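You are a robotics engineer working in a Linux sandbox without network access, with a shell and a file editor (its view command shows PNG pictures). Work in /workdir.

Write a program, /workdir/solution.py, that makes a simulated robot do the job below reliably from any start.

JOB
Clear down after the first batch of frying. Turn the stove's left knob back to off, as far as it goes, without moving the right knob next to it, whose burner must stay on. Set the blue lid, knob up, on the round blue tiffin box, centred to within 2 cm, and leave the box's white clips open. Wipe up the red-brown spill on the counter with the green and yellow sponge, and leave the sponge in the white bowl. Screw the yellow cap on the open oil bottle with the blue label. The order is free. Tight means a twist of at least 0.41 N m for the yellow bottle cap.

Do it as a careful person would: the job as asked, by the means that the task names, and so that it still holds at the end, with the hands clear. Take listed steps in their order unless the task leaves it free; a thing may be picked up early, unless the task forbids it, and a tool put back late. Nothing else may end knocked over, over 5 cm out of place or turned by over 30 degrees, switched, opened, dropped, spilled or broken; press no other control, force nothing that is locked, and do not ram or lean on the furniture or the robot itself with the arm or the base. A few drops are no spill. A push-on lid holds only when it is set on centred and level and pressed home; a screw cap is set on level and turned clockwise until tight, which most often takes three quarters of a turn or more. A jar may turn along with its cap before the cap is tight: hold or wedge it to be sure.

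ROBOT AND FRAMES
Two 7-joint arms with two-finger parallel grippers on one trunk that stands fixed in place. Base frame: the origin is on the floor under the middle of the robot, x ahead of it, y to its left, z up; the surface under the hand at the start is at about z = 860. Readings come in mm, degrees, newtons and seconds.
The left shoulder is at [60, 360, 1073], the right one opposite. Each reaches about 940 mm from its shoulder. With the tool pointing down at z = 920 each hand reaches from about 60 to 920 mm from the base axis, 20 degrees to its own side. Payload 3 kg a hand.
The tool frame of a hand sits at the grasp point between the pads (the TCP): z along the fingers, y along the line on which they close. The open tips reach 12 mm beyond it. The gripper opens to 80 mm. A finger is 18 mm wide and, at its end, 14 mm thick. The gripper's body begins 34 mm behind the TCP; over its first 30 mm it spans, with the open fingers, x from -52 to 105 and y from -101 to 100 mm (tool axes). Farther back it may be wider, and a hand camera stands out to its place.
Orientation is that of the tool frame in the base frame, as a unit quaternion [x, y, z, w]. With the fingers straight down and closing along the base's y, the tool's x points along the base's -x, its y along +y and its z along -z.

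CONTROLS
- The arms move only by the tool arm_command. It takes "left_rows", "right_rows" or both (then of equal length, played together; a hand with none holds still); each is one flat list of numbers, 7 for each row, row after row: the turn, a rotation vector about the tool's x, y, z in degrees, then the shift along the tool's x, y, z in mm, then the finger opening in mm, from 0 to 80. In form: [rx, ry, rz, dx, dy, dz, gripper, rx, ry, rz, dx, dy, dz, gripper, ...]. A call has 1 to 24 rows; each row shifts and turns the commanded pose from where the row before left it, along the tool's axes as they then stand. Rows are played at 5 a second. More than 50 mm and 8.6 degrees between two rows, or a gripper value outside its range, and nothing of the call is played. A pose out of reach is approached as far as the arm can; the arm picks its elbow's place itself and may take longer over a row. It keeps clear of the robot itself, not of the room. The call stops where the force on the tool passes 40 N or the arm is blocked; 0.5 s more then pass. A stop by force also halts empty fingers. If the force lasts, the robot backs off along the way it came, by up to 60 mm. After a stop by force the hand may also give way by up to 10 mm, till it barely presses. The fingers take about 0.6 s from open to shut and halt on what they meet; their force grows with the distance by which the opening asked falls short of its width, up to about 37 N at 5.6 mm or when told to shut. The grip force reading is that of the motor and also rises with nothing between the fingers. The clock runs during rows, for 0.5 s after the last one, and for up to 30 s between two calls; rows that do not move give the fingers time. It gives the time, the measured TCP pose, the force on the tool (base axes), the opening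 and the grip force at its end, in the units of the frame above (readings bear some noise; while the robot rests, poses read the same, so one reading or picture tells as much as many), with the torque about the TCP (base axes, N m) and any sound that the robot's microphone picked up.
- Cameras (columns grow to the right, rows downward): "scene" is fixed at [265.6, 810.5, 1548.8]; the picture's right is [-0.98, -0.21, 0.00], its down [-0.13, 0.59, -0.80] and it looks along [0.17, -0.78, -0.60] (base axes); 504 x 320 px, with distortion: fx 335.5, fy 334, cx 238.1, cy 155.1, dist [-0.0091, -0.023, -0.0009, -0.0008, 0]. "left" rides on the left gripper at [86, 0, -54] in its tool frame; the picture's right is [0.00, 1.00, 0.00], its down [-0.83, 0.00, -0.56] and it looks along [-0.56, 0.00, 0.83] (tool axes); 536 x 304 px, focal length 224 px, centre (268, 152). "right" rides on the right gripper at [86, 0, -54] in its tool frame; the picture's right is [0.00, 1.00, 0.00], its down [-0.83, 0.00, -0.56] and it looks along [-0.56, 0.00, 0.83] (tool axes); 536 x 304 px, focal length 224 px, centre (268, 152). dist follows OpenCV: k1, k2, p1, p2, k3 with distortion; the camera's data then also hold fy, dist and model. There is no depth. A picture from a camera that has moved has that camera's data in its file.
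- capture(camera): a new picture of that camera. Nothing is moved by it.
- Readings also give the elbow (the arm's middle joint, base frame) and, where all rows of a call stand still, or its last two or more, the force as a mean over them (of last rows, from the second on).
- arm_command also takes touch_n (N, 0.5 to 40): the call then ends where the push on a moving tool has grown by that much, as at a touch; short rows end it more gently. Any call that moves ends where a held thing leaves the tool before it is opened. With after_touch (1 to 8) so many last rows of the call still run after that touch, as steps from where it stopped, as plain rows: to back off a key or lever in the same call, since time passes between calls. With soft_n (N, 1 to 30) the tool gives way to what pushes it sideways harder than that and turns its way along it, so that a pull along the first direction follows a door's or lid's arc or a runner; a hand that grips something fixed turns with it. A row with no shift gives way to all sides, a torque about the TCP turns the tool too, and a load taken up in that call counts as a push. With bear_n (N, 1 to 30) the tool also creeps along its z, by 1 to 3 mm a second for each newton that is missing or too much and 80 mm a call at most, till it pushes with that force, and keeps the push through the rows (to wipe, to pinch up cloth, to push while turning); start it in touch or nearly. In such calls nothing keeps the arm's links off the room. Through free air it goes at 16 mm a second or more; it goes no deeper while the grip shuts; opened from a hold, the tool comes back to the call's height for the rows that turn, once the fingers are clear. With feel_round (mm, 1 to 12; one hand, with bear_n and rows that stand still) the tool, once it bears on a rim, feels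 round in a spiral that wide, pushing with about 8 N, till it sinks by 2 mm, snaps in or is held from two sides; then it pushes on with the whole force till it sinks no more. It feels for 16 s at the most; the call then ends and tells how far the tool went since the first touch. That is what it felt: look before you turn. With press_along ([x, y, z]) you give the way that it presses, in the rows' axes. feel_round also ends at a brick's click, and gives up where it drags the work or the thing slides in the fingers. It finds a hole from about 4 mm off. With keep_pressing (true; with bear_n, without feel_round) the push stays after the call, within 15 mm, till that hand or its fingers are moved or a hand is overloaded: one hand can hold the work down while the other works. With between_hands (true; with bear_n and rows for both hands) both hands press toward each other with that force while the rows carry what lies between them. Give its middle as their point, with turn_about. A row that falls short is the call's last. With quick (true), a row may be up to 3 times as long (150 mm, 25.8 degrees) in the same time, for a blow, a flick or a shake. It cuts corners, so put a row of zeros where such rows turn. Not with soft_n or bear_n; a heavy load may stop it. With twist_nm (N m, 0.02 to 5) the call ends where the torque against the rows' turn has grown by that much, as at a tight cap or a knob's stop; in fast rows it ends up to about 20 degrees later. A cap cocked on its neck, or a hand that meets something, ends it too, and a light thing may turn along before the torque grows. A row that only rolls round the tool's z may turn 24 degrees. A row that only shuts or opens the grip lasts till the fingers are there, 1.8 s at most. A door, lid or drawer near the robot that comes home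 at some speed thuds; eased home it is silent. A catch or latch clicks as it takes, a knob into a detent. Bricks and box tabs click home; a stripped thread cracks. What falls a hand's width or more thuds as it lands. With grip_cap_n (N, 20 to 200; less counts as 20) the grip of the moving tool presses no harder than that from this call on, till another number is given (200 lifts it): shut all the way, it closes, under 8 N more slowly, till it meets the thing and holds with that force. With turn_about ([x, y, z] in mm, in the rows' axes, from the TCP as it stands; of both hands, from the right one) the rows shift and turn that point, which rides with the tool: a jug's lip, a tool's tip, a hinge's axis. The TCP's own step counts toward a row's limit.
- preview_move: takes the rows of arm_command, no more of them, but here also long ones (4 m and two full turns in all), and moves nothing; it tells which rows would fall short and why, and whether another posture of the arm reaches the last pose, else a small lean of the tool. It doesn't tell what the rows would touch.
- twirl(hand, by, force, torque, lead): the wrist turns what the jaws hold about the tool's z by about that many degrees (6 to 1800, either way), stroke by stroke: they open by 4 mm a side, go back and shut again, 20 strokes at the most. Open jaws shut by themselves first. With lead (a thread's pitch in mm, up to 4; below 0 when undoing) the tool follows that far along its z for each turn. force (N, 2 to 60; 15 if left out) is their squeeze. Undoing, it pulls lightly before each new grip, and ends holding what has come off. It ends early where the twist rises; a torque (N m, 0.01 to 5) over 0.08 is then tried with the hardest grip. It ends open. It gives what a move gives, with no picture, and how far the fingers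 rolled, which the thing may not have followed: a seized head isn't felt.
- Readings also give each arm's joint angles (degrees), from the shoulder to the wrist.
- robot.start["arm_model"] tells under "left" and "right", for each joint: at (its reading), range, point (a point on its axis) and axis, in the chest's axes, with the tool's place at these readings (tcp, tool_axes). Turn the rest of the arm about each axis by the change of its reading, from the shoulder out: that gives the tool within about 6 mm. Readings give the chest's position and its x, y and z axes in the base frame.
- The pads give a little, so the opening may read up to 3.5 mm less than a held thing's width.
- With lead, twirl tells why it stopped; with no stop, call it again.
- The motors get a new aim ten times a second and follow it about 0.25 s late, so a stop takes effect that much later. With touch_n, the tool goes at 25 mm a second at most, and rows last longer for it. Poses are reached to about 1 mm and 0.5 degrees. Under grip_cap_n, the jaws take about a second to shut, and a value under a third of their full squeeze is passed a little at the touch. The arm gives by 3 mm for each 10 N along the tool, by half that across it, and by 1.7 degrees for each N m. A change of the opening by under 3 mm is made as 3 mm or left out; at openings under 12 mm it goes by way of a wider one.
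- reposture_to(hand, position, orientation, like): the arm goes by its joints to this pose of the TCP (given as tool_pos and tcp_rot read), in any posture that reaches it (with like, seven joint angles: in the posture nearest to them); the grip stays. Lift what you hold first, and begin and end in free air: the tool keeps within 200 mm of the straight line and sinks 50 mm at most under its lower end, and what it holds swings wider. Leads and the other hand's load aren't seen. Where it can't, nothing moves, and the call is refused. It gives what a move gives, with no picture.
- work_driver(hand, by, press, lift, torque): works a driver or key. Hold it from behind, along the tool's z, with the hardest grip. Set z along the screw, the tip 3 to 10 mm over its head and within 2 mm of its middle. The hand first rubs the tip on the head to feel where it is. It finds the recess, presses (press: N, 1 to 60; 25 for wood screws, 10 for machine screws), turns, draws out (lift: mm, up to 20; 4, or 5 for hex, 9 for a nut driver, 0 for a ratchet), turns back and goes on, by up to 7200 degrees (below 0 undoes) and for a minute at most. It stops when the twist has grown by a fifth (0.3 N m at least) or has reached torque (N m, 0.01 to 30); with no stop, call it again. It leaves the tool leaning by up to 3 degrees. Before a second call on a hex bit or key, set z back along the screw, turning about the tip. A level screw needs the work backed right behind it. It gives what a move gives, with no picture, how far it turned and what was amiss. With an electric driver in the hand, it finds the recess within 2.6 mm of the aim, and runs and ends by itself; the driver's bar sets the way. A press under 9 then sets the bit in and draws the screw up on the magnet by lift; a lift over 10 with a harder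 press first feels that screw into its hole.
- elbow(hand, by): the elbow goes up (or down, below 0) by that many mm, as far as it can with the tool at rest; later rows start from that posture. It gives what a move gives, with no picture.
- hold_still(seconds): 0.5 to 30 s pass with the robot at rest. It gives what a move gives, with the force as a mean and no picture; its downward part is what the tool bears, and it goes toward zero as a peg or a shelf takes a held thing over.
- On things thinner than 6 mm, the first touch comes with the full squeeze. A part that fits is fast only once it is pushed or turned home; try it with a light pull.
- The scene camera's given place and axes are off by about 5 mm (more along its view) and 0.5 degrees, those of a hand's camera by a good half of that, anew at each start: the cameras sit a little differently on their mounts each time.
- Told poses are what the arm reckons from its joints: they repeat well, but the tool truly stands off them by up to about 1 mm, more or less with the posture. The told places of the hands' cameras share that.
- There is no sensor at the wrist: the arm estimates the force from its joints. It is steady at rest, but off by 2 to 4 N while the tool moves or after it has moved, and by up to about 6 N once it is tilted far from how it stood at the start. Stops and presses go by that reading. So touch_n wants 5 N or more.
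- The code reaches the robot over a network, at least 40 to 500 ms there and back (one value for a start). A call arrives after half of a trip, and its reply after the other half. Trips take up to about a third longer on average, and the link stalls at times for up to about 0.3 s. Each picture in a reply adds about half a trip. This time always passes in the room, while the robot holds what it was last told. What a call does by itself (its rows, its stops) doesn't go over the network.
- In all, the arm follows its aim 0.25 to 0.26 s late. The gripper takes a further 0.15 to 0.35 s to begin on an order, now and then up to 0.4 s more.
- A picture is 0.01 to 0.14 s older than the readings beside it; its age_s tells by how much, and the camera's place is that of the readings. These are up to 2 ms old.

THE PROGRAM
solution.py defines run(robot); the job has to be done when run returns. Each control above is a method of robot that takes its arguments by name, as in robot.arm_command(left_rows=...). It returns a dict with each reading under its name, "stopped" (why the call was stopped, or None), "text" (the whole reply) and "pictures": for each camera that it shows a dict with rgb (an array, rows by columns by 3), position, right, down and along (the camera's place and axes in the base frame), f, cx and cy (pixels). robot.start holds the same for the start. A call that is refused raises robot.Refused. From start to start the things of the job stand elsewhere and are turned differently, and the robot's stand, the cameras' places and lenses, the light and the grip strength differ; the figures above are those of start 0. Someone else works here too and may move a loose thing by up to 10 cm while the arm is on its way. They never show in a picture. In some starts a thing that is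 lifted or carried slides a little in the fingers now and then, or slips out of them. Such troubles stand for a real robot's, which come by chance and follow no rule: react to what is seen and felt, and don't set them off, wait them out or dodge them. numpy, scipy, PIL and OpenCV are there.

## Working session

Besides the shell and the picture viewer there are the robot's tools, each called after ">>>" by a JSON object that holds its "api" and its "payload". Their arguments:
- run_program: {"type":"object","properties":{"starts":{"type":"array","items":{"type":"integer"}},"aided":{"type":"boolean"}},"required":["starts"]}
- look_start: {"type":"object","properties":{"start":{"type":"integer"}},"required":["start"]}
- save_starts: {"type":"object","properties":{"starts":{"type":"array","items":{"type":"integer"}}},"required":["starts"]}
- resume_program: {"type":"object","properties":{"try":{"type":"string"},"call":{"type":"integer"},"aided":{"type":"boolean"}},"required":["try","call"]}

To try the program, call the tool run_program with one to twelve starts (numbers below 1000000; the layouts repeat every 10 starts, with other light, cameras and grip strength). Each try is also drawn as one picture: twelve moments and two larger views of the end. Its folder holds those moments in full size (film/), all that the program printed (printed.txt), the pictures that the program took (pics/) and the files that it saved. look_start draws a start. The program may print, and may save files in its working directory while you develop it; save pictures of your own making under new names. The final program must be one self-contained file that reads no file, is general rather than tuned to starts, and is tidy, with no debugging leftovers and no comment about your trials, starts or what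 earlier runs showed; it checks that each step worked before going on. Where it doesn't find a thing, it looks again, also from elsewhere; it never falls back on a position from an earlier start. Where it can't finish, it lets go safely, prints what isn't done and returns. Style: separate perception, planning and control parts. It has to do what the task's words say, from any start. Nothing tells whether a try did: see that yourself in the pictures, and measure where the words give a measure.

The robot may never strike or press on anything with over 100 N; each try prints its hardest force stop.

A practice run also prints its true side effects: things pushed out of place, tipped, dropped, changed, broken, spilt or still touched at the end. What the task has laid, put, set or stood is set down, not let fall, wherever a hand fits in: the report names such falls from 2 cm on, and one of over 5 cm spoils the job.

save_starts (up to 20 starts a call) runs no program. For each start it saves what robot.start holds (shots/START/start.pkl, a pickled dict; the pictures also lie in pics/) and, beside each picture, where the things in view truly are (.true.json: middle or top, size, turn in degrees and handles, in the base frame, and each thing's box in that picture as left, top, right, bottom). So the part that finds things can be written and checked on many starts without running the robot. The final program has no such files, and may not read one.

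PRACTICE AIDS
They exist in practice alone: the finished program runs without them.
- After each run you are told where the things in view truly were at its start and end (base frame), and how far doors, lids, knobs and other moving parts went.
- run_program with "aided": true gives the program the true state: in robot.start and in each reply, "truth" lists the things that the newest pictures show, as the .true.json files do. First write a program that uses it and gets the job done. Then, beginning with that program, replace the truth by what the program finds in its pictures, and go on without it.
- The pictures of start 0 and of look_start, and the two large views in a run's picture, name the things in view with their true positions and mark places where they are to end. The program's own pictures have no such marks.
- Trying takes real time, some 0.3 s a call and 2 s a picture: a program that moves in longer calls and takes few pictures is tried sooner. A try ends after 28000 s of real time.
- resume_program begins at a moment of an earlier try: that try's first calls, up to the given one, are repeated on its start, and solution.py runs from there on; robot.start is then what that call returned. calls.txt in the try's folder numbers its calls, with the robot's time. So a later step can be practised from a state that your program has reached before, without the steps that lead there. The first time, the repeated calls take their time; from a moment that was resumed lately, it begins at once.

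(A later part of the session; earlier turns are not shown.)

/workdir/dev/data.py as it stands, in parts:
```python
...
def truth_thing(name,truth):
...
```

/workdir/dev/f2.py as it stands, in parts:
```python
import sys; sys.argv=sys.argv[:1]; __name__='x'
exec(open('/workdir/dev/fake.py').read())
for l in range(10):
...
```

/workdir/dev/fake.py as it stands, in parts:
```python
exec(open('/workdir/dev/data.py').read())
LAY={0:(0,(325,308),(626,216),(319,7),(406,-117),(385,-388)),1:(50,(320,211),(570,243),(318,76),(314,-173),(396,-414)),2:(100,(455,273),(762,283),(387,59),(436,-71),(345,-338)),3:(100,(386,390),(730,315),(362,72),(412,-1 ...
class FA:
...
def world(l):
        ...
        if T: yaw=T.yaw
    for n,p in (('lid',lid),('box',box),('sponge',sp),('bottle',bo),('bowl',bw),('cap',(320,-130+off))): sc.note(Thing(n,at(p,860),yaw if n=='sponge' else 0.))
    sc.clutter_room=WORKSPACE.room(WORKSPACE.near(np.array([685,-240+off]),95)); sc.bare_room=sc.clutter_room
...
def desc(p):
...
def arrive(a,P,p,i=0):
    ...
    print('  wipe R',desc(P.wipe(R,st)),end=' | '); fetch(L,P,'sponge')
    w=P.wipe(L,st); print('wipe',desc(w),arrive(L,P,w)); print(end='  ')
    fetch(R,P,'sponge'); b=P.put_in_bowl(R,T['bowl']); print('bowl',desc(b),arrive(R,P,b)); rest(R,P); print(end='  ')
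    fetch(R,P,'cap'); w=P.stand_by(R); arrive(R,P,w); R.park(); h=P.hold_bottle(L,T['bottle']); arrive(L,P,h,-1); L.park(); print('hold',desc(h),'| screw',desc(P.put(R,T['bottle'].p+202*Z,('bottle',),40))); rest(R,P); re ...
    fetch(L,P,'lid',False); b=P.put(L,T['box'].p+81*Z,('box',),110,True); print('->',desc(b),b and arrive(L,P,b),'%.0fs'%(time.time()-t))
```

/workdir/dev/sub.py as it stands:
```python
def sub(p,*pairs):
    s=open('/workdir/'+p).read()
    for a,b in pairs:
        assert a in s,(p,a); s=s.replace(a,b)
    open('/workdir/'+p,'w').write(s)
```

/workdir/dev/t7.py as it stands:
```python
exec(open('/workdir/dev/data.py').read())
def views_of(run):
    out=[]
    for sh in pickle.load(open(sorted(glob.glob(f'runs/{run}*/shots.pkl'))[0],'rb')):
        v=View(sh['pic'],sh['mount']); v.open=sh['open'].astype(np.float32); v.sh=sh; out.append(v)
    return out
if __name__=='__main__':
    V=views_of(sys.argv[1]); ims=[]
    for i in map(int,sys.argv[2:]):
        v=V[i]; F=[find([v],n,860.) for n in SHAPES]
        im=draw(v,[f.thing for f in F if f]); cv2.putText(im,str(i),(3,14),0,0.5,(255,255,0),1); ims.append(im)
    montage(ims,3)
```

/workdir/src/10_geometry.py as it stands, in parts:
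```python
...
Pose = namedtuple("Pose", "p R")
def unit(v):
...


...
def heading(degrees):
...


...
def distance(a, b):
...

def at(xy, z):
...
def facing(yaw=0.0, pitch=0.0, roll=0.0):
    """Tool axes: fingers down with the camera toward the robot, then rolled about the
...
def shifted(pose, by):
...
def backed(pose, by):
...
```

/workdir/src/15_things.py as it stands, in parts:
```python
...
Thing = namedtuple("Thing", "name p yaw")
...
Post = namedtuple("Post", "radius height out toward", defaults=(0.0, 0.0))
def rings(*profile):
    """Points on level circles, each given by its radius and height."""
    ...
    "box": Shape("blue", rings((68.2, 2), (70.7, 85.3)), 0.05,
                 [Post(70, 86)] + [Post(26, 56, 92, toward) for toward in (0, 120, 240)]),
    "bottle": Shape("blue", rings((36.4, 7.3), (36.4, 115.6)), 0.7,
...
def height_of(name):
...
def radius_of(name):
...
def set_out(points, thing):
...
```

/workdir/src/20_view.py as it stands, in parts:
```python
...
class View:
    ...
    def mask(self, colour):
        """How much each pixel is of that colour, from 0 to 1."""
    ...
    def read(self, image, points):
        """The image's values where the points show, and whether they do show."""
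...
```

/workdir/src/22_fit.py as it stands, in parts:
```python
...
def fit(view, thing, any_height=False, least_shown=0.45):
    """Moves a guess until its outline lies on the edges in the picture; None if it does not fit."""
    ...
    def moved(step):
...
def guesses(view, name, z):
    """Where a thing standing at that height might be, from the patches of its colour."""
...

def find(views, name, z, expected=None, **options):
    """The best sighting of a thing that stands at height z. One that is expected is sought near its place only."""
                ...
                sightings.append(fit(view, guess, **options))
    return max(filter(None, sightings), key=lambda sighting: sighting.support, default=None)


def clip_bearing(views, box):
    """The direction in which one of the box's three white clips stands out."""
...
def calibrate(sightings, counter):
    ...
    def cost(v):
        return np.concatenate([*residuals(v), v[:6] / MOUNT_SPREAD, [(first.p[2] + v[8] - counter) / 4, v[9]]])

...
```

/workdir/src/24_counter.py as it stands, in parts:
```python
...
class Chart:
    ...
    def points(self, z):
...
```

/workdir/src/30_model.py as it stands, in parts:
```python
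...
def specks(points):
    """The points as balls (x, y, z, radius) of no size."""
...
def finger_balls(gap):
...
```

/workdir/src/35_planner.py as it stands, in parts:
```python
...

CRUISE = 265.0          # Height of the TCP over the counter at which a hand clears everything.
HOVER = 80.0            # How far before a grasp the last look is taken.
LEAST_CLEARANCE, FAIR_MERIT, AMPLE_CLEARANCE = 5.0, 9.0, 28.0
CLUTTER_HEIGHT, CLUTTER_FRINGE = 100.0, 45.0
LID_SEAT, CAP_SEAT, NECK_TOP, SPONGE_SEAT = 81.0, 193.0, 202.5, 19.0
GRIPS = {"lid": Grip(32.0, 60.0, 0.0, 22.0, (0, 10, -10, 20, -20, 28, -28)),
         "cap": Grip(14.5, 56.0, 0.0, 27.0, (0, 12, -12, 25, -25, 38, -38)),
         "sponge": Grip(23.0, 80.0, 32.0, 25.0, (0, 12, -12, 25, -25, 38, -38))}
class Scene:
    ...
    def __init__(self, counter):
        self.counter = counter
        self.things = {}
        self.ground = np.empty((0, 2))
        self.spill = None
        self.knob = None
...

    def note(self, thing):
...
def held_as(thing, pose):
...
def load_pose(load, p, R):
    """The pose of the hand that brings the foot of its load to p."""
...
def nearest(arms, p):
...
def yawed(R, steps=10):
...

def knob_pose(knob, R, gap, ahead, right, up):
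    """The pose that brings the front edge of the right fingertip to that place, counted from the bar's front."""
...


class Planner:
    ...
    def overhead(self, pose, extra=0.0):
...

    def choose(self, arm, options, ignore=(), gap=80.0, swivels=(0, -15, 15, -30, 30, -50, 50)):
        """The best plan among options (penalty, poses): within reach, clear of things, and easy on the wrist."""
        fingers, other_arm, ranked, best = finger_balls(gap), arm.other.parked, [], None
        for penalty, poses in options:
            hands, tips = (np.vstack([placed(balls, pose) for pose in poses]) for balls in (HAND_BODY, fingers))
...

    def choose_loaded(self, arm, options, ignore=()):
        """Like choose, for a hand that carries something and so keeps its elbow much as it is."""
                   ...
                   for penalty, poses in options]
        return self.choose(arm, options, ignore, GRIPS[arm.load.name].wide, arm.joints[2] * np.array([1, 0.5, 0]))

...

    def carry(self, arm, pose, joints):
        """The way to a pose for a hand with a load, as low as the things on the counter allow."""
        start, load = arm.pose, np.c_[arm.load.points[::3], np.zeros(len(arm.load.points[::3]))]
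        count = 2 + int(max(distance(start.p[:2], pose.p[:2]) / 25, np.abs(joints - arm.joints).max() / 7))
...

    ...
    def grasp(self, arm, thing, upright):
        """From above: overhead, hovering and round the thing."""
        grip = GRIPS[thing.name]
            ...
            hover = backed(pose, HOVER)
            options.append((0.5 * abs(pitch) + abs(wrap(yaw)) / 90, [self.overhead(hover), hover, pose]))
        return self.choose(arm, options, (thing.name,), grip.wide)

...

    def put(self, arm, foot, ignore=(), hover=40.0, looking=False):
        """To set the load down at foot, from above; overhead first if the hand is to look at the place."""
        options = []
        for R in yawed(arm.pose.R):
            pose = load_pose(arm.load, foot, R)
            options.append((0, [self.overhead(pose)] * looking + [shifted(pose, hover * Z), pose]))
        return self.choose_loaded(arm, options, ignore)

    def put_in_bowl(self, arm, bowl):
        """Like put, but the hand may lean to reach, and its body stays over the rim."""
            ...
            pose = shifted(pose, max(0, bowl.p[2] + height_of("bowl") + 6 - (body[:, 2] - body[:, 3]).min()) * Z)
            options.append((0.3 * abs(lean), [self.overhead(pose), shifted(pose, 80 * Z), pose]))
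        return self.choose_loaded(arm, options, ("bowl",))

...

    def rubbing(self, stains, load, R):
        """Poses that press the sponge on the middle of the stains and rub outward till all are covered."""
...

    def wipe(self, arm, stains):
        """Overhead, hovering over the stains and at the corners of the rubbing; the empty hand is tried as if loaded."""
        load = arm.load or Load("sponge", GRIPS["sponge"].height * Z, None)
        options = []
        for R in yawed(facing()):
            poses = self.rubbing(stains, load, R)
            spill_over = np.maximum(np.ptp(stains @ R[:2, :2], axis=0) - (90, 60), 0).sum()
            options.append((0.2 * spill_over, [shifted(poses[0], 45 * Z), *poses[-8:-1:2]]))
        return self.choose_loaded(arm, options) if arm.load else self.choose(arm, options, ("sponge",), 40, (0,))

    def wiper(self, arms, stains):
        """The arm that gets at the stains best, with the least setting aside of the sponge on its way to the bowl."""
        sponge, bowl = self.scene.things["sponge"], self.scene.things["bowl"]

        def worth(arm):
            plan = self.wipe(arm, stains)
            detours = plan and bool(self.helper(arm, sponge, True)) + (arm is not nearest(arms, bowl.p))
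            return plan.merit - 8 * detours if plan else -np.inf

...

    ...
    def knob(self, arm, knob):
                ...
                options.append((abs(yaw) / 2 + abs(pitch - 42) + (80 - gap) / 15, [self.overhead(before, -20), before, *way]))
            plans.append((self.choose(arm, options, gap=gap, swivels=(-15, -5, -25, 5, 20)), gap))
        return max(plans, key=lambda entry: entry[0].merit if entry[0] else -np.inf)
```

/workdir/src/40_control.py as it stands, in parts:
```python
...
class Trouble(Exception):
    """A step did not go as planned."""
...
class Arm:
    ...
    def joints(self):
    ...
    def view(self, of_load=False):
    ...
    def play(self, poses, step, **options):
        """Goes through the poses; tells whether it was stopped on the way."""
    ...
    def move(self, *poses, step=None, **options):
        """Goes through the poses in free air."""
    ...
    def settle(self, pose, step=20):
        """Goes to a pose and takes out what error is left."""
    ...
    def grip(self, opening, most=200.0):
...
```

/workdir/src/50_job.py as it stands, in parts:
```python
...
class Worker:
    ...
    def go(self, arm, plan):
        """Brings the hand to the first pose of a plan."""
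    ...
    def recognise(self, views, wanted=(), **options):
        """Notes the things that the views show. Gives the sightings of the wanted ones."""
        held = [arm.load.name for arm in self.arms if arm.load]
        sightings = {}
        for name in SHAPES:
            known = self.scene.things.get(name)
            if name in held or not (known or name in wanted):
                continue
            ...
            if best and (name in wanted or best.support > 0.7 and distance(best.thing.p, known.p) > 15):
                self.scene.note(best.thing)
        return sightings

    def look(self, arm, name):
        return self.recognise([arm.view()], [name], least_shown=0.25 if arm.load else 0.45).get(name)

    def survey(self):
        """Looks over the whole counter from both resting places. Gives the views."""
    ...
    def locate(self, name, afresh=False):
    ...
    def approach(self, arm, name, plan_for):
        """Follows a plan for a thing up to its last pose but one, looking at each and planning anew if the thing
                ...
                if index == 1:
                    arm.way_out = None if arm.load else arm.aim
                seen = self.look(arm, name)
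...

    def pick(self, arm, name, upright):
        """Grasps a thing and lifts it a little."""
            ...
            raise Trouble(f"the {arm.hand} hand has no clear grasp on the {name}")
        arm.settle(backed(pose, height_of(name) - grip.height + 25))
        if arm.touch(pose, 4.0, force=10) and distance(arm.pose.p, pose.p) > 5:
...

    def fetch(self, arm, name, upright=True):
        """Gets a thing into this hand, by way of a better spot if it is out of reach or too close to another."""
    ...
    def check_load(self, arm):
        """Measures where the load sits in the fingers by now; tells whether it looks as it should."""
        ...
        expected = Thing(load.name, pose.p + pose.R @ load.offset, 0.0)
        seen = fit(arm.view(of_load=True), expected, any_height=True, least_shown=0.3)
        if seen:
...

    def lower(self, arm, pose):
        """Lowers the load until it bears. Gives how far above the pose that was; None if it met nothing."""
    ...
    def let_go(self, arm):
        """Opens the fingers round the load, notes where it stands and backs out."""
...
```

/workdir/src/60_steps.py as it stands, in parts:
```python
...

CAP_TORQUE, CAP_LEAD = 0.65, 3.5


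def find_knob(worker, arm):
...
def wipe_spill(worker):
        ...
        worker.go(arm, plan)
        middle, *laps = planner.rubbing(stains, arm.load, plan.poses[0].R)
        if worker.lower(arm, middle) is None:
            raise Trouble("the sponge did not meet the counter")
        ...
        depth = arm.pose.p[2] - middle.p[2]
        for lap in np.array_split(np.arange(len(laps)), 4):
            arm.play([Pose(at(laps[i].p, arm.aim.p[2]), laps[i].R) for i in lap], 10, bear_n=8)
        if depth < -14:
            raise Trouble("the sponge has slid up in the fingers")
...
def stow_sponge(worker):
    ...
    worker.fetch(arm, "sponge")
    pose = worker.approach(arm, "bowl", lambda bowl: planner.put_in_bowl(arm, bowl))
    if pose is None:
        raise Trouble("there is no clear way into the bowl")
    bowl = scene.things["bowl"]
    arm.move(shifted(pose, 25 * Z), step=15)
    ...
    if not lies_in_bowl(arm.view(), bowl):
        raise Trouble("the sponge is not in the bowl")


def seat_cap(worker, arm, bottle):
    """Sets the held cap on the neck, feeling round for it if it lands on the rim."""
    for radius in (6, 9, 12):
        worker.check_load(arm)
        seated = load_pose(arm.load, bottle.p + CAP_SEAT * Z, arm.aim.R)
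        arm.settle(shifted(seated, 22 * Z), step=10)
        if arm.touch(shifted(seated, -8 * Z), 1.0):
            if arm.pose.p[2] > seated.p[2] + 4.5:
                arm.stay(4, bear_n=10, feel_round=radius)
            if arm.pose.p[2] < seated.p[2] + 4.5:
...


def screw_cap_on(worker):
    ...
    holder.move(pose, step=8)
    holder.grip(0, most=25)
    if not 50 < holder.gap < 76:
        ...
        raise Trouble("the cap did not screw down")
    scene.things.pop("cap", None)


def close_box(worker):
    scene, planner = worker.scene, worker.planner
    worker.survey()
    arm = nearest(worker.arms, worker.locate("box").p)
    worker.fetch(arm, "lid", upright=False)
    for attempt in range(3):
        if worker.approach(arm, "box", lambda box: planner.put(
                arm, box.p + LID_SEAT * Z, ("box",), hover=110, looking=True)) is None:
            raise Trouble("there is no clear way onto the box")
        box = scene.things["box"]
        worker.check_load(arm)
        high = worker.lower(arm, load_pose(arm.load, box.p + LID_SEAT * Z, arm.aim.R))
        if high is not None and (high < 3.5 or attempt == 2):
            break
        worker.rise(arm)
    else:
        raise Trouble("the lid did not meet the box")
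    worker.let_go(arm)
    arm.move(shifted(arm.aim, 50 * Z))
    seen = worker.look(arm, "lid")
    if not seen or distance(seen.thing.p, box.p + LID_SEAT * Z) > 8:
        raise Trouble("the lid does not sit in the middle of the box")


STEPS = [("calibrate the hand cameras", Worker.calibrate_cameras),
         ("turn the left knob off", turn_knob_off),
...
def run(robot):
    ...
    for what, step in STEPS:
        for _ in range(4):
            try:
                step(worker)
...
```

View /workdir/dev/a.png

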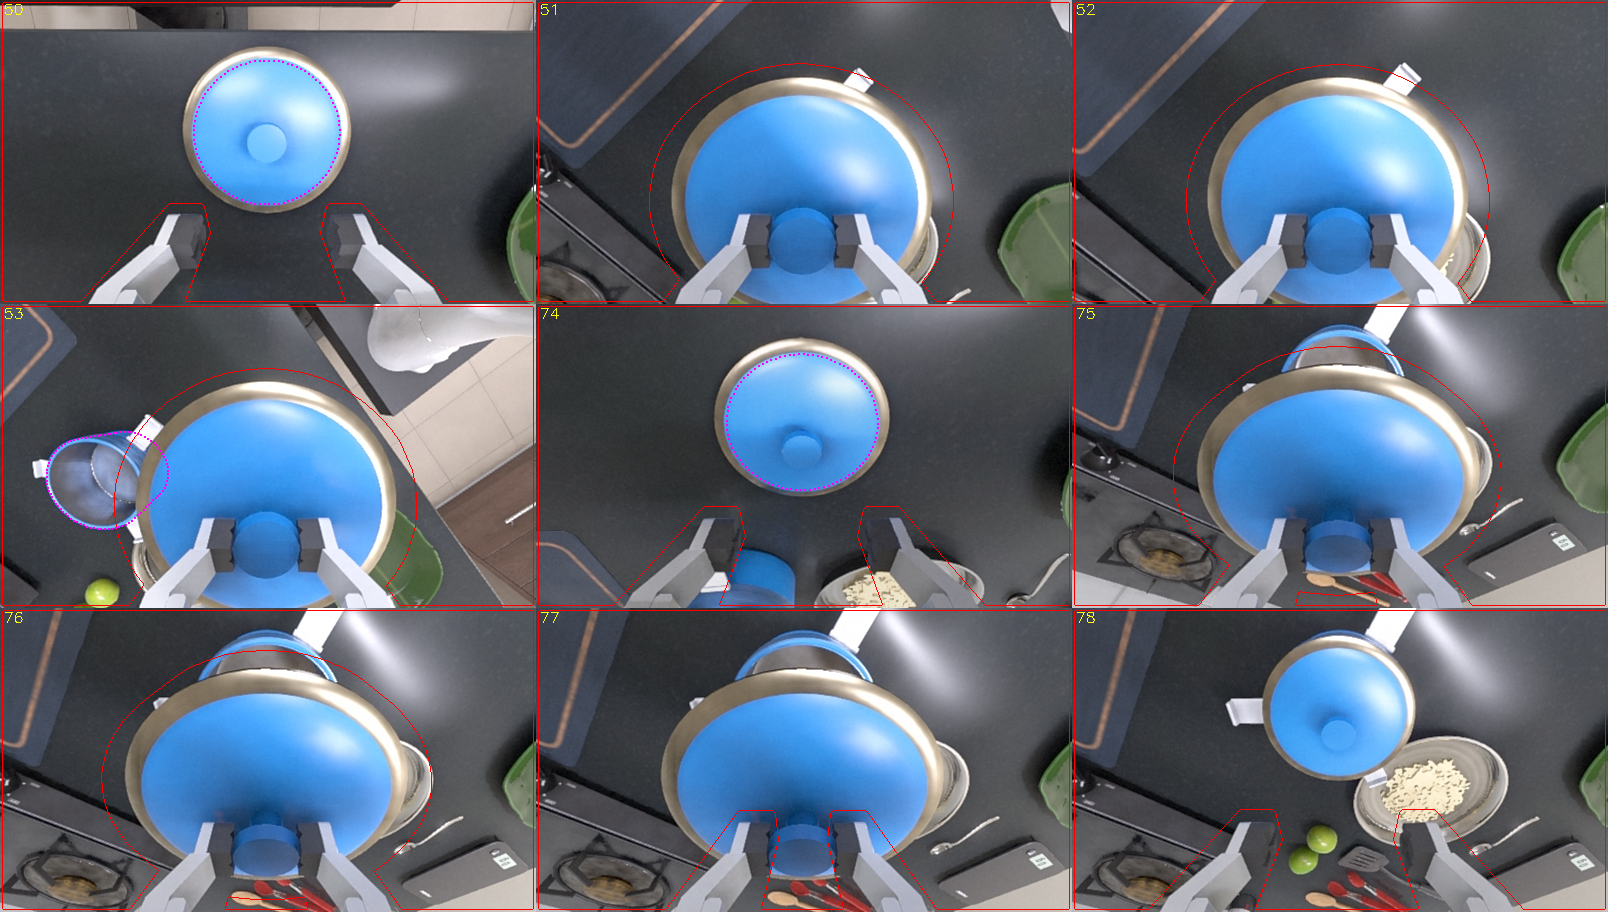

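```bash
cd /workdir && cat > /tmp/e1.py <<'EOF'
exec(open('/workdir/dev/sub.py').read())
sub('src/15_things.py', ("Post(26, 56, 92, toward)", "Post(27, 56, 90, toward)"))
sub('src/22_fit.py',
 ("[(first.p[2] + v[8] - counter) / 4, v[9]]", "[(first.p[2] + v[8] - counter) / 2, v[9]]"),
 ('''def find(views, name, z, expected=None, **options):''', '''def stands_free(view, thing):
    """Whether there is mostly bare counter round the thing, which tells it from one of its colour in a dish."""
    bare, shows = view.read(view.mask("bare"), set_out(rings((radius_of(thing.name) + 22, 0)), thing))
    return bare[shows].sum() > 0.55 * shows.sum()


def find(views, name, z, expected=None, **options):'''),
 ('''    return max(filter(None, sightings), key=lambda sighting: sighting.support, default=None)
''', '''    sightings = [seen for seen in sightings if seen and (name != "cap" or stands_free(seen.view, seen.thing))]
    return max(sightings, key=lambda sighting: sighting.support, default=None)
'''))
sub('src/35_planner.py',
 ("HOVER = 80.0            # How far before a grasp the last look is taken.\n", "HOVER, NEAR = 80.0, 32.0  # How far before a grasp the last two looks are taken.\n"),
 ("CRUISE = 265.0          # Height", "CRUISE = 265.0            # Height"),
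 ("        self.things = {}\n", "        self.things = {}\n        self.put_away = set()\n"),
 ('''    def choose(self, arm, options, ignore=(), gap=80.0, swivels=(0, -15, 15, -30, 30, -50, 50)):
        """The best plan among options (penalty, poses): within reach, clear of things, and easy on the wrist."""
        fingers, other_arm, ranked, best = finger_balls(gap), arm.other.parked, [], None
''','''    def choose(self, arm, options, ignore=(), fingers=finger_balls(80), swivels=(0, -15, 15, -30, 30, -50, 50)):
        """The best plan among options (penalty, poses): within reach, clear of things, and easy on the wrist."""
        other_arm, ranked, best = arm.other.parked, [], None
'''),
 ('''    def choose_loaded(self, arm, options, ignore=()):''','''    def choose_loaded(self, arm, options, ignore=(), fingers=None):'''),
 ('''        return self.choose(arm, options, ignore, GRIPS[arm.load.name].wide, arm.joints[2] * np.array([1, 0.5, 0]))''',
  '''        fingers = finger_balls(GRIPS[arm.load.name].wide) if fingers is None else fingers
        return self.choose(arm, options, ignore, fingers, arm.joints[2] * np.array([1, 0.5, 0]))'''),
 ('''    def carry(self, arm, pose, joints):''','''    def view_over(self, arm, thing):
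        """A pose from which the camera looks straight down on a thing."""
        poses = [Pose(thing.p + CRUISE * Z + 90 * at(heading(yaw), 0), facing(yaw, -20)) for yaw in range(-60, 61, 30)]
        return self.choose(arm, [(abs(index - 2), [pose]) for index, pose in enumerate(poses)])

    def carry(self, arm, pose, joints):'''),
 ("np.c_[arm.load.points[::3], np.zeros(len(arm.load.points[::3]))]", "specks(arm.load.points[::2])"),
 ('''"""From above: overhead, hovering and round the thing."""''', '''"""From above: overhead, hovering, near and round the thing."""'''),
 ("[self.overhead(hover), hover, pose]))\n        return self.choose(arm, options, (thing.name,), grip.wide)",
  "[self.overhead(hover), hover, backed(pose, NEAR), pose]))\n        return self.choose(arm, options, (thing.name,), finger_balls(grip.wide))"),
 ('''    def put(self, arm, foot, ignore=(), hover=40.0, looking=False):
        """To set the load down at foot, from above; overhead first if the hand is to look at the place."""
        options = []
        for R in yawed(arm.pose.R):
            pose = load_pose(arm.load, foot, R)
            options.append((0, [self.overhead(pose)] * looking + [shifted(pose, hover * Z), pose]))
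        return self.choose_loaded(arm, options, ignore)
''','''    def put(self, arm, foot, ignore=(), hover=40.0):
        """To set the load down at foot, from above."""
        poses = [load_pose(arm.load, foot, R) for R in yawed(arm.pose.R)]
        return self.choose_loaded(arm, [(0, [shifted(pose, hover * Z), pose]) for pose in poses], ignore)
'''),
 ("[self.overhead(pose), shifted(pose, 80 * Z), pose]", "[shifted(pose, 95 * Z), pose]"),
 ("gap=gap, swivels", "fingers=finger_balls(gap), swivels"),
)
s=open('/workdir/src/35_planner.py').read()
a=s.index("    def rubbing(self"); b=s.index("    def wiper(self")
s=s[:a]+'''    def wipe(self, arm, stains):
        """Over the stains and at the corners of the rubbing; an empty hand is tried as if it held the sponge."""
        level = Pose(GRIPS["sponge"].height * Z, facing())
        load = arm.load or held_as(Thing("sponge", np.zeros(3), 0.0), level)
        asides = [np.zeros(2)] + [size * heading(a) for size in (8, 16) for a in range(0, 360, 45)]
        options = []
        for R, aside in itertools.product(yawed(level.R, 15), asides):
            middle, laps = rubbing(stains, R)
            pose = load_pose(load, at(middle + aside, self.scene.counter), R)
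            spill_over = np.maximum(np.ptp(stains @ R[:2, :2], axis=0) - (90, 60), 0).sum()
            options.append((0.2 * spill_over + 0.6 * np.linalg.norm(aside),
                            [shifted(pose, 45 * Z), *(shifted(pose, lap) for lap in laps[-8:-1:2])]))
        fingers = np.vstack([finger_balls(40), specks(load.points[::2])])
        if arm.load:
            return self.choose_loaded(arm, options, fingers=fingers)
        return self.choose(arm, options, ("sponge",), fingers, (0,))

'''+s[b:]
s=s.replace('''def knob_pose(''','''def rubbing(stains, R):
    """The middle of the stains, and shifts from there that rub the sponge outward till it has covered them all."""
    axes = np.array([unit(R[:2, 0]), unit(R[:2, 1])])
    low, high = (stains @ axes.T).min(0), (stains @ axes.T).max(0)
    sweep = np.maximum((high - low) / 2 - (45, 30) + 18, 18)
    laps = [size * sweep * np.clip(1.3 * heading(a), -1, 1) for size in (0.35, 0.7, 1, 1) for a in range(0, 360, 45)]
    return (low + high) / 2 @ axes, [at(lap @ axes, 0) for lap in laps + [np.zeros(2)]]


def knob_pose(''')
open('/workdir/src/35_planner.py','w').write(s)

sub('src/50_job.py',
 ('''        held = [arm.load.name for arm in self.arms if arm.load]
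''','''        elsewhere = self.scene.put_away | {arm.load.name for arm in self.arms if arm.load}
'''),
 ("if name in held or", "if name in elsewhere or"),
 ('''                self.scene.note(best.thing)
''','''                self.scene.note(best.thing._replace(yaw=clip_bearing(views, best.thing)) if name == "box" else best.thing)
'''),
 ("least_shown=0.25 if arm.load else 0.45", "least_shown=0.3"),
 ("arm.way_out = None if arm.load else arm.aim", "arm.way_out = arm.aim"),
 ('''    def pick(self, arm, name, upright):''','''    def bring(self, arm, name, plan_for):
        """Carries the load over a thing, and after it if it has been moved. Gives the plan's last pose."""
        for _ in range(4):
            thing = self.locate(name)
            plan = plan_for(thing)
            self.go(arm, plan)
            self.recognise([arm.view(), arm.other.view()], [name], least_shown=0.3)
            if distance(self.scene.things[name].p, thing.p) < 10:
                return plan.poses[-1]
        raise Trouble(f"the {name} could not be closed in on")

    def pick(self, arm, name, upright):'''),
 ("arm.settle(backed(pose, height_of(name) - grip.height + 25))", "arm.settle(backed(pose, NEAR))"),
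)
sub('src/60_steps.py',
 ('''        middle, *laps = planner.rubbing(stains, arm.load, plan.poses[0].R)
''','''        middle = shifted(plan.poses[0], -45 * Z)
'''),
 ('''        for lap in np.array_split(np.arange(len(laps)), 4):
            arm.play([Pose(at(laps[i].p, arm.aim.p[2]), laps[i].R) for i in lap], 10, bear_n=8)
''','''        for lap in np.array_split(rubbing(stains, middle.R)[1], 4):
            arm.play([Pose(at(middle.p + shift, arm.aim.p[2]), middle.R) for shift in lap], 10, bear_n=8)
'''),
 ('''    pose = worker.approach(arm, "bowl", lambda bowl: planner.put_in_bowl(arm, bowl))
    if pose is None:
        raise Trouble("there is no clear way into the bowl")
''','''    pose = worker.bring(arm, "bowl", lambda bowl: planner.put_in_bowl(arm, bowl))
'''),
 ('''        raise Trouble("the sponge is not in the bowl")
''','''        raise Trouble("the sponge is not in the bowl")
    scene.put_away.add("sponge")
'''),
 ('''    for radius in (6, 9, 12):
        worker.check_load(arm)
        seated = load_pose(arm.load, bottle.p + CAP_SEAT * Z, arm.aim.R)
''','''    across, along = arm.other.pose.R.T[1:] * (1, 1, 0)
    for aside in (0 * along, 4.5 * along, -4.5 * along, 4.5 * across, -4.5 * across):
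        worker.check_load(arm)
        seated = load_pose(arm.load, bottle.p + CAP_SEAT * Z + aside, arm.aim.R)
'''),
 ("feel_round=radius", "feel_round=6"),
 ("holder.grip(0, most=25)", "holder.grip(0)"),
 ('''    scene.things.pop("cap", None)
''','''    scene.put_away.add("cap")
'''),
 ("for _ in range(4):\n            try:", "for _ in range(ATTEMPTS):\n            try:"),
 ("CAP_TORQUE, CAP_LEAD = 0.65, 3.5\n", "CAP_TORQUE, CAP_LEAD = 0.65, 3.5\nATTEMPTS = 7\n"),
)
s=open('/workdir/src/60_steps.py').read()
a=s.index("def close_box("); b=s.index("STEPS = ")
s=s[:a]+'''def close_box(worker):
    scene, planner = worker.scene, worker.planner
    worker.survey()
    arm = nearest(worker.arms, worker.locate("box").p)
    # The lid hides the box from the hand that carries it, so the box is measured first.
    worker.go(arm, planner.view_over(arm, scene.things["box"]))
    worker.look(arm, "box")
    seat = scene.things["box"].p + LID_SEAT * Z
    worker.fetch(arm, "lid", upright=False)
    worker.go(arm, planner.put(arm, seat, ("box",), hover=110))
    worker.recognise([arm.other.view()])
    if distance(scene.things["box"].p[:2], seat[:2]) > 12:
        raise Trouble("the box has been moved")
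    worker.check_load(arm)
    high = worker.lower(arm, load_pose(arm.load, seat, arm.aim.R))
    if high is None or high > 9:
        raise Trouble("the lid does not meet the box where it should")
    worker.let_go(arm)
    arm.move(shifted(arm.aim, 50 * Z))
    seen = worker.look(arm, "lid")
    if not seen or distance(seen.thing.p, seat) > 9:
        raise Trouble("the lid does not sit in the middle of the box")


'''+s[b:]
open('/workdir/src/60_steps.py','w').write(s)
sub('dev/fake.py', ("b=P.put(L,T['box'].p+81*Z,('box',),110,True)", "b=P.put(L,T['box'].p+81*Z,('box',),110)"),
 ("    fetch(L,P,'lid',False);", "    print('over',desc(P.view_over(L,T['box'])),end=' | '); fetch(L,P,'lid',False);"),
 ("(475,-112),(380,-330))","(475,-112),(353,-352))"))
EOF
python /tmp/e1.py; cat dev/lib.py; cat dev/t9.py; python - <<'EOF'
import json,glob
for l in range(10):
    f=sorted(glob.glob(f'/workdir/shots/{l}/pics/*scene*.true.json'))
    if not f: print(l,'none'); continue
    T=json.load(open(f[0]))['things']
    print(l,[(t['name'][:12],[round(v) for v in (t.get('centre') or t.get('top') or [0])]) for t in T if 'clip' in t['name'] or 'tiffin box' in t['name'] or 'bowl' in t['name']])
EOF
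```

```text
import pickle,glob,json,time,sys
for f in sorted(glob.glob('/workdir/src/*.py')): exec(compile(open(f).read(),f,'exec'))
def load_start(s): return pickle.load(open(f'/workdir/shots/{s}/start.pkl','rb'))
np.set_printoptions(suppress=True,precision=1,linewidth=200)
__name__='x'; exec(open('/workdir/dev/t7.py').read())
def tyaw(tr):
    b=truth_thing('box',tr); c=[t for t in tr if 'clip' in t['name']]
    return b,(bearing(np.array(c[0]['centre'])-b.p) if b and c else None)
for run in ['017','018_start0','018_start1','018_start12','018_start6']:
    o=[]
    for v in views_of(run):
        b,y=tyaw(v.sh['truth'] or [])
        if y is not None and (s:=fit(v,b)): o.append(round(wrap(clip_bearing([v],s.thing)-y,120)))
    print(run,o)
o=[]
for s in range(40):
    st=load_start(s); v=shot_view(dict(state=st,cam='left',pic=st['pictures']['left'])); b,y=tyaw(json.load(open(f'shots/{s}/pics/000_left.true.json'))['things'])
    if y is not None and (f:=fit(v,b)): o.append(round(wrap(clip_bearing([v],f.thing)-y,120)))
print(o)
0 [('blue tiffin ', [626, 216, 903]), ('side tiffin ', [528, 200, 906]), ('back tiffin ', [694, 144, 906]), ('cereal bowl', [385, -388, 894]), ('front tiffin', [667, 307, 906])]
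1 [('blue tiffin ', [570, 243, 903]), ('front tiffin', [615, 154, 906]), ('back tiffin ', [471, 235, 906]), ('side tiffin ', [619, 330, 906]), ('cereal bowl', [396, -414, 894])]
2 [('blue tiffin ', [762, 283, 903]), ('back tiffin ', [675, 331, 906])]
3 [('blue tiffin ', [730, 315, 903]), ('mixing bowl', [410, -331, 868]), ('back tiffin ', [645, 264, 906]), ('cereal bowl', [410, -331, 894]), ('side tiffin ', [735, 414, 906])]
4 [('blue tiffin ', [568, 132, 903]), ('back tiffin ', [512, 214, 906]), ('cereal bowl', [397, -372, 894])]
5 [('blue tiffin ', [668, 266, 903]), ('mixing bowl', [317, -397, 868]), ('front tiffin', [572, 294, 906]), ('side tiffin ', [698, 171, 906]), ('back tiffin ', [730, 344, 906])]
6 [('blue tiffin ', [515, 253, 903]), ('front tiffin', [498, 155, 906]), ('back tiffin ', [430, 305, 906]), ('side tiffin ', [606, 294, 906])]
7 [('blue tiffin ', [599, 272, 903]), ('mixing bowl', [318, -315, 868]), ('back tiffin ', [515, 326, 906]), ('front tiffin', [580, 174, 906]), ('side tiffin ', [691, 311, 906]), ('cereal bowl', [318, -315, 894])]
8 [('blue tiffin ', [658, 301, 903]), ('mixing bowl', [416, -320, 868]), ('back tiffin ', [624, 395, 906]), ('front tiffin', [584, 234, 906])]
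9 [('blue tiffin ', [428, 489, 903]), ('front tiffin', [444, 391, 906]), ('cereal bowl', [330, -183, 894]), ('side tiffin ', [501, 557, 906]), ('back tiffin ', [331, 511, 906])]
```

```bash
cd /workdir && cat > /tmp/e2.py <<'EOF'
exec(open('/workdir/dev/sub.py').read())
sub('src/35_planner.py', ('''        """A pose from which the camera looks straight down on a thing."""
        poses = [Pose(thing.p + CRUISE * Z + 90 * at(heading(yaw), 0), facing(yaw, -20)) for yaw in range(-60, 61, 30)]
        return self.choose(arm, [(abs(index - 2), [pose]) for index, pose in enumerate(poses)])
''','''        """A pose from which the camera looks down on a thing."""
        return self.choose(arm, [(abs(yaw) / 30 + abs(pitch + 10), [Pose(thing.p + CRUISE * Z, facing(yaw, pitch))])
                                 for yaw in range(-60, 61, 30) for pitch in (-10, 0, 10)])
'''))
sub('dev/fake.py', ("(314,-169),(400,-380))","(314,-169),(317,-397))"), ("(400,-71),(380,-330))","(400,-71),(416,-320))"),
 ("yaw if n=='sponge' else 0.","yaw if n=='sponge' else [189,185,151,211,124,164,260,147,222,279][l] if n=='box' else 0."),
 ("print('wipe',desc(w),arrive(L,P,w))","print('wipe',desc(w),(w.poses[0].p[:2]-sc.spill).round(),arrive(L,P,w))"))
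EOF
python /tmp/e2.py; (python dev/fake.py 0 1 2 3 4 > /tmp/f1.txt 2>&1 &) ; python dev/fake.py 5 6 7 8 9 > /tmp/f2.txt 2>&1; sleep 5; cat /tmp/f1.txt /tmp/f2.txt
```

```text
L0 cal 7 7 | knob m27 yaw0 tilt42 J3=-15 J4=42 J7=36 80
  wipe R None | left sponge m16 yaw-167 tilt0 J3=0 J4=149 J7=-113 | wipe m12 yaw-90 tilt0 J3=0 J4=128 J7=-50 [ 0. 16.] z1068
  aside 24 z923 [519.  22.] right sponge m24 yaw90 tilt0 J3=15 J4=117 J7=-44 | bowl m28 yaw90 tilt0 J3=15 J4=169 J7=-102 z1128
  via left m4 yaw-130 tilt0 J3=0 J4=126 J7=-68 aside 27 z1054 [309. -41.] right cap m27 yaw0 tilt0 J3=0 J4=155 J7=52 | hold m28 yaw90 tilt85 J3=0 J4=137 J7=23 | screw m28 yaw0 tilt0 J3=0 J4=141 J7=35
  over m28 yaw0 tilt10 J3=0 J4=95 J7=13 | left lid m18 yaw0 tilt20 J3=0 J4=165 J7=6 | -> m28 yaw0 tilt20 J3=0 J4=98 J7=11 z1016 14s
L1 cal 8 7 | knob m27 yaw0 tilt42 J3=-15 J4=57 J7=32 80
  wipe R m28 yaw60 tilt0 J3=0 J4=122 J7=-20 | left sponge m11 yaw13 tilt0 J3=0 J4=159 J7=61 | wipe m27 yaw-60 tilt0 J3=0 J4=132 J7=-22 [0. 0.] z928
  aside 27 z923 [498.  22.] right sponge m27 yaw120 tilt0 J3=0 J4=121 J7=-79 | bowl m28 yaw120 tilt0 J3=0 J4=167 J7=-129 z1008
  via left m14 yaw-90 tilt25 J3=0 J4=142 J7=-90 aside 20 z916 [372.   1.] right cap m20 yaw10 tilt0 J3=50 J4=141 J7=53 | hold m28 yaw90 tilt85 J3=0 J4=140 J7=18 | screw m28 yaw10 tilt0 J3=25 J4=156 J7=9
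  over m28 yaw0 tilt10 J3=0 J4=109 J7=12 | left lid m23 yaw0 tilt10 J3=0 J4=168 J7=22 | -> m28 yaw0 tilt10 J3=0 J4=122 J7=11 z1017 40s
L2 cal 8 7 | knob m13 yaw0 tilt42 J3=-15 J4=61 J7=30 24
  wipe R None | left sponge m27 yaw-117 tilt0 J3=0 J4=148 J7=-75 | wipe m28 yaw-120 tilt0 J3=0 J4=137 J7=-89 [0. 0.] z928
  aside 19 z923 [519.  85.] right sponge m19 yaw60 tilt0 J3=30 J4=106 J7=-2 | bowl m24 yaw30 tilt10 J3=30 J4=169 J7=-32 z1128
  right cap m28 yaw0 tilt0 J3=0 J4=153 J7=52 | hold m28 yaw90 tilt85 J3=0 J4=138 J7=25 | screw m28 yaw0 tilt0 J3=0 J4=132 J7=38
  over m28 yaw0 tilt10 J3=0 J4=46 J7=6 | left lid m28 yaw0 tilt0 J3=0 J4=155 J7=12 | -> m28 yaw0 tilt0 J3=0 J4=86 J7=6 z1017 6s
L3 cal 7 7 | knob m24 yaw0 tilt42 J3=-15 J4=63 J7=28 50
  wipe R m28 yaw60 tilt0 J3=0 J4=114 J7=-17 | left sponge m27 yaw-51 tilt0 J3=0 J4=153 J7=-7 | wipe m28 yaw-60 tilt0 J3=0 J4=138 J7=-27 [0. 0.] z928
  aside 27 z923 [498.  85.] right sponge m27 yaw120 tilt0 J3=0 J4=111 J7=-75 | bowl m28 yaw120 tilt0 J3=0 J4=165 J7=-115 z1128
  right cap m14 yaw0 tilt0 J3=0 J4=153 J7=52 | hold m28 yaw90 tilt85 J3=0 J4=133 J7=24 | screw m28 yaw0 tilt0 J3=0 J4=143 J7=31
  over m28 yaw0 tilt10 J3=0 J4=66 J7=4 | left lid m27 yaw0 tilt0 J3=-15 J4=169 J7=1 | -> m28 yaw0 tilt0 J3=-15 J4=96 J7=-1 z1017 4s
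L4 cal 7 7 | knob m25 yaw0 tilt42 J3=-25 J4=42 J7=30 80
  wipe R None | left sponge m27 yaw-104 tilt0 J3=0 J4=164 J7=-51 | Traceback (most recent call last):
  File "/workdir/dev/fake.py", line 38, in <module>
    w=P.wipe(L,st); print('wipe',desc(w),(w.poses[0].p[:2]-sc.spill).round(),arrive(L,P,w)); print(end='  ')
                                          ^^^^^^^
AttributeError: 'NoneType' object has no attribute 'poses'
/workdir/dev/fake.py:16: RuntimeWarning: invalid value encountered in arccos
  R=p.poses[-1].R; return 'm%.0f yaw%.0f tilt%.0f J3=%.0f J4=%.0f J7=%.0f'%(p.merit,wrap(bearing(R[:,1])-90),np.degrees(np.arccos(-R[2,2])),*p.joints[-1][[2,3,6]])
L5 cal 7 7 | knob m27 yaw0 tilt42 J3=-15 J4=57 J7=32 80
  wipe R m28 yaw60 tilt0 J3=0 J4=122 J7=-20 | left sponge m28 yaw-38 tilt0 J3=0 J4=156 J7=3 | wipe m28 yaw-60 tilt0 J3=0 J4=132 J7=-22 [0. 0.] z928
  aside 27 z923 [498.  22.] right sponge m27 yaw120 tilt0 J3=0 J4=121 J7=-79 | bowl m21 yaw120 tilt20 J3=0 J4=169 J7=-148 z1068
  via left m13 yaw-90 tilt25 J3=0 J4=142 J7=-90 aside 22 z916 [351.  22.] right cap m22 yaw20 tilt0 J3=50 J4=141 J7=47 | hold m28 yaw90 tilt85 J3=0 J4=141 J7=18 | screw m28 yaw20 tilt0 J3=25 J4=156 J7=-0
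  over m28 yaw0 tilt10 J3=0 J4=86 J7=8 | left lid m18 yaw0 tilt20 J3=0 J4=169 J7=0 | -> m28 yaw0 tilt20 J3=0 J4=89 J7=7 z1016 57s
L6 cal 7 7 | knob m27 yaw0 tilt42 J3=-15 J4=65 J7=26 80
  wipe R None | left sponge m27 yaw-94 tilt0 J3=0 J4=162 J7=-49 | wipe m-12 yaw75 tilt0 J3=0 J4=127 J7=110 [  0. -16.] z948
  aside 23 z923 [435.  64.] right sponge m23 yaw15 tilt0 J3=-50 J4=122 J7=11 | bowl m25 yaw15 tilt10 J3=-50 J4=166 J7=12 z1128
  right cap m28 yaw0 tilt0 J3=0 J4=153 J7=52 | hold m27 yaw105 tilt85 J3=0 J4=133 J7=20 | screw m28 yaw0 tilt0 J3=0 J4=130 J7=31
  over m28 yaw0 tilt10 J3=0 J4=120 J7=12 | left lid m18 yaw0 tilt20 J3=0 J4=167 J7=9 | -> m28 yaw0 tilt20 J3=0 J4=125 J7=10 z1016 8s
L7 cal 7 7 | knob m27 yaw0 tilt42 J3=-15 J4=65 J7=26 80
  wipe R m28 yaw60 tilt0 J3=0 J4=114 J7=-17 | left sponge m27 yaw-101 tilt0 J3=0 J4=164 J7=-56 | wipe m28 yaw-90 tilt0 J3=0 J4=138 J7=-58 [0. 0.] z928
  aside 27 z923 [498.  85.] right sponge m27 yaw90 tilt0 J3=0 J4=111 J7=-45 | bowl m21 yaw60 tilt20 J3=0 J4=169 J7=-30 z1128
  via left m7 yaw-60 tilt25 J3=0 J4=146 J7=-78 aside 22 z916 [351.  85.] right cap m22 yaw30 tilt0 J3=50 J4=130 J7=48 | hold m28 yaw90 tilt85 J3=0 J4=145 J7=20 | screw m28 yaw30 tilt0 J3=25 J4=145 J7=-1
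  over m28 yaw0 tilt10 J3=0 J4=104 J7=8 | left lid m28 yaw0 tilt0 J3=0 J4=168 J7=15 | -> m28 yaw0 tilt0 J3=0 J4=126 J7=9 z1017 28s
L8 cal 7 7 | knob m25 yaw0 tilt42 J3=-25 J4=65 J7=14 80
  wipe R m11 yaw45 tilt0 J3=0 J4=112 J7=-2 | via left m22 yaw-29 tilt12 J3=0 J4=163 J7=6 aside 28 z924 [330. 169.] left sponge m28 yaw-29 tilt0 J3=0 J4=169 J7=6 | wipe m27 yaw-75 tiltnan J3=0 J4=138 J7=-42 [0. 0.] z928
  aside 25 z923 [498.  85.] right sponge m25 yaw105 tilt0 J3=0 J4=111 J7=-60 | bowl m28 yaw105 tilt0 J3=0 J4=163 J7=-99 z1128
  right cap m9 yaw110 tilt0 J3=0 J4=153 J7=-58 | hold m28 yaw90 tilt85 J3=0 J4=144 J7=22 | screw m28 yaw110 tilt0 J3=0 J4=137 J7=-70
  over m28 yaw0 tilt10 J3=0 J4=90 J7=5 | left lid m28 yaw0 tilt0 J3=0 J4=166 J7=7 | -> m28 yaw0 tilt0 J3=0 J4=114 J7=6 z1017 5s
L9 cal 8 8 | knob m27 yaw0 tilt42 J3=-15 J4=65 J7=26 80
  wipe R None | left sponge m27 yaw-109 tilt0 J3=0 J4=155 J7=-68 | wipe m28 yaw-105 tilt0 J3=0 J4=138 J7=-74 [0. 0.] z928
  aside 22 z923 [414. 127.] right sponge m22 yaw75 tilt0 J3=-50 J4=114 J7=-45 | bowl m28 yaw75 tilt0 J3=-50 J4=168 J7=-17 z1088
  right cap m18 yaw-50 tilt0 J3=0 J4=153 J7=102 | hold m28 yaw90 tilt85 J3=0 J4=138 J7=25 | screw m27 yaw-10 tilt0 J3=0 J4=127 J7=49
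  over m28 yaw0 tilt10 J3=0 J4=134 J7=-17 | left lid m28 yaw40 tilt0 J3=0 J4=158 J7=52 | -> m28 yaw40 tilt0 J3=0 J4=155 J7=21 z1017 4s
```

```bash
cd /workdir && cat > dev/t10.py <<'EOF'
__name__='x'; exec(open('/workdir/dev/t7.py').read())
for run in ['017','018_start0','018_start1','018_start12','018_start6']:
    o=[]
    for i,v in enumerate(views_of(run)):
        t=truth_thing('cap',v.sh['truth'])
        for g in guesses(v,'cap',860.):
            if s:=fit(v,g):
                bare,shows=v.read(v.mask('bare'),set_out(rings((39,0)),s.thing))
                true=t is not None and distance(t.p,s.thing.p)<15
                o.append(('' if true else f'F{i}:')+'%.2f'%(bare[shows].mean()))
    print(run,' '.join(o))
EOF
python dev/t10.py
```

```text
017 F0:1.00 F4:0.98 F6:0.64 F16:1.00 F22:1.00 F24:1.00 F25:0.28 1.00 0.94 1.00 1.00 F35:1.00 F36:0.27 1.00 1.00 1.00 F46:0.29
018_start0 F0:1.00 F1:1.00 F4:0.96 F6:0.81 F10:1.00 F11:1.00 F13:0.90 F14:0.99 F15:0.80 F16:0.99 F17:1.00 F23:0.99 F24:1.00 F25:0.99 F26:1.00 1.00 0.92 1.00 0.82 0.85 F36:0.99 F37:1.00 1.00 0.97 1.00 1.00 1.00 F54:0.65 F54:0.26 F62:0.23 F66:0.26
018_start1 F0:1.00 F1:0.48 F1:0.27 0.84 F4:1.00 0.95 1.00 0.83 0.95 0.84 F15:0.58 F16:0.73 F16:0.80 F17:1.00 F18:0.40 F23:1.00 F24:0.48 F24:0.30 F25:1.00 F26:0.33 1.00 0.91 F34:1.00 1.00 0.80 1.00 1.00 1.00 F46:0.41 F52:0.32 F56:0.43 F60:0.38 F64:0.47 F74:0.40 F81:0.47 F85:0.43 F89:0.43 F93:0.50 F99:0.37
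018_start12 F0:1.00 0.70 0.71 F9:0.82 F11:1.00 F15:0.98 F16:0.75 F17:1.00 F24:1.00 F26:1.00 1.00 0.70 1.00 1.00 0.99 F37:1.00 1.00 1.00
018_start6 F0:1.00 0.96 F4:1.00 1.00 0.86 0.98 0.86 F10:1.00 F12:1.00 F14:0.96 F15:0.85 F16:1.00 F22:1.00 F24:1.00 1.00 0.85 0.98 1.00 1.00 1.00 F37:1.00 1.00 1.00
```

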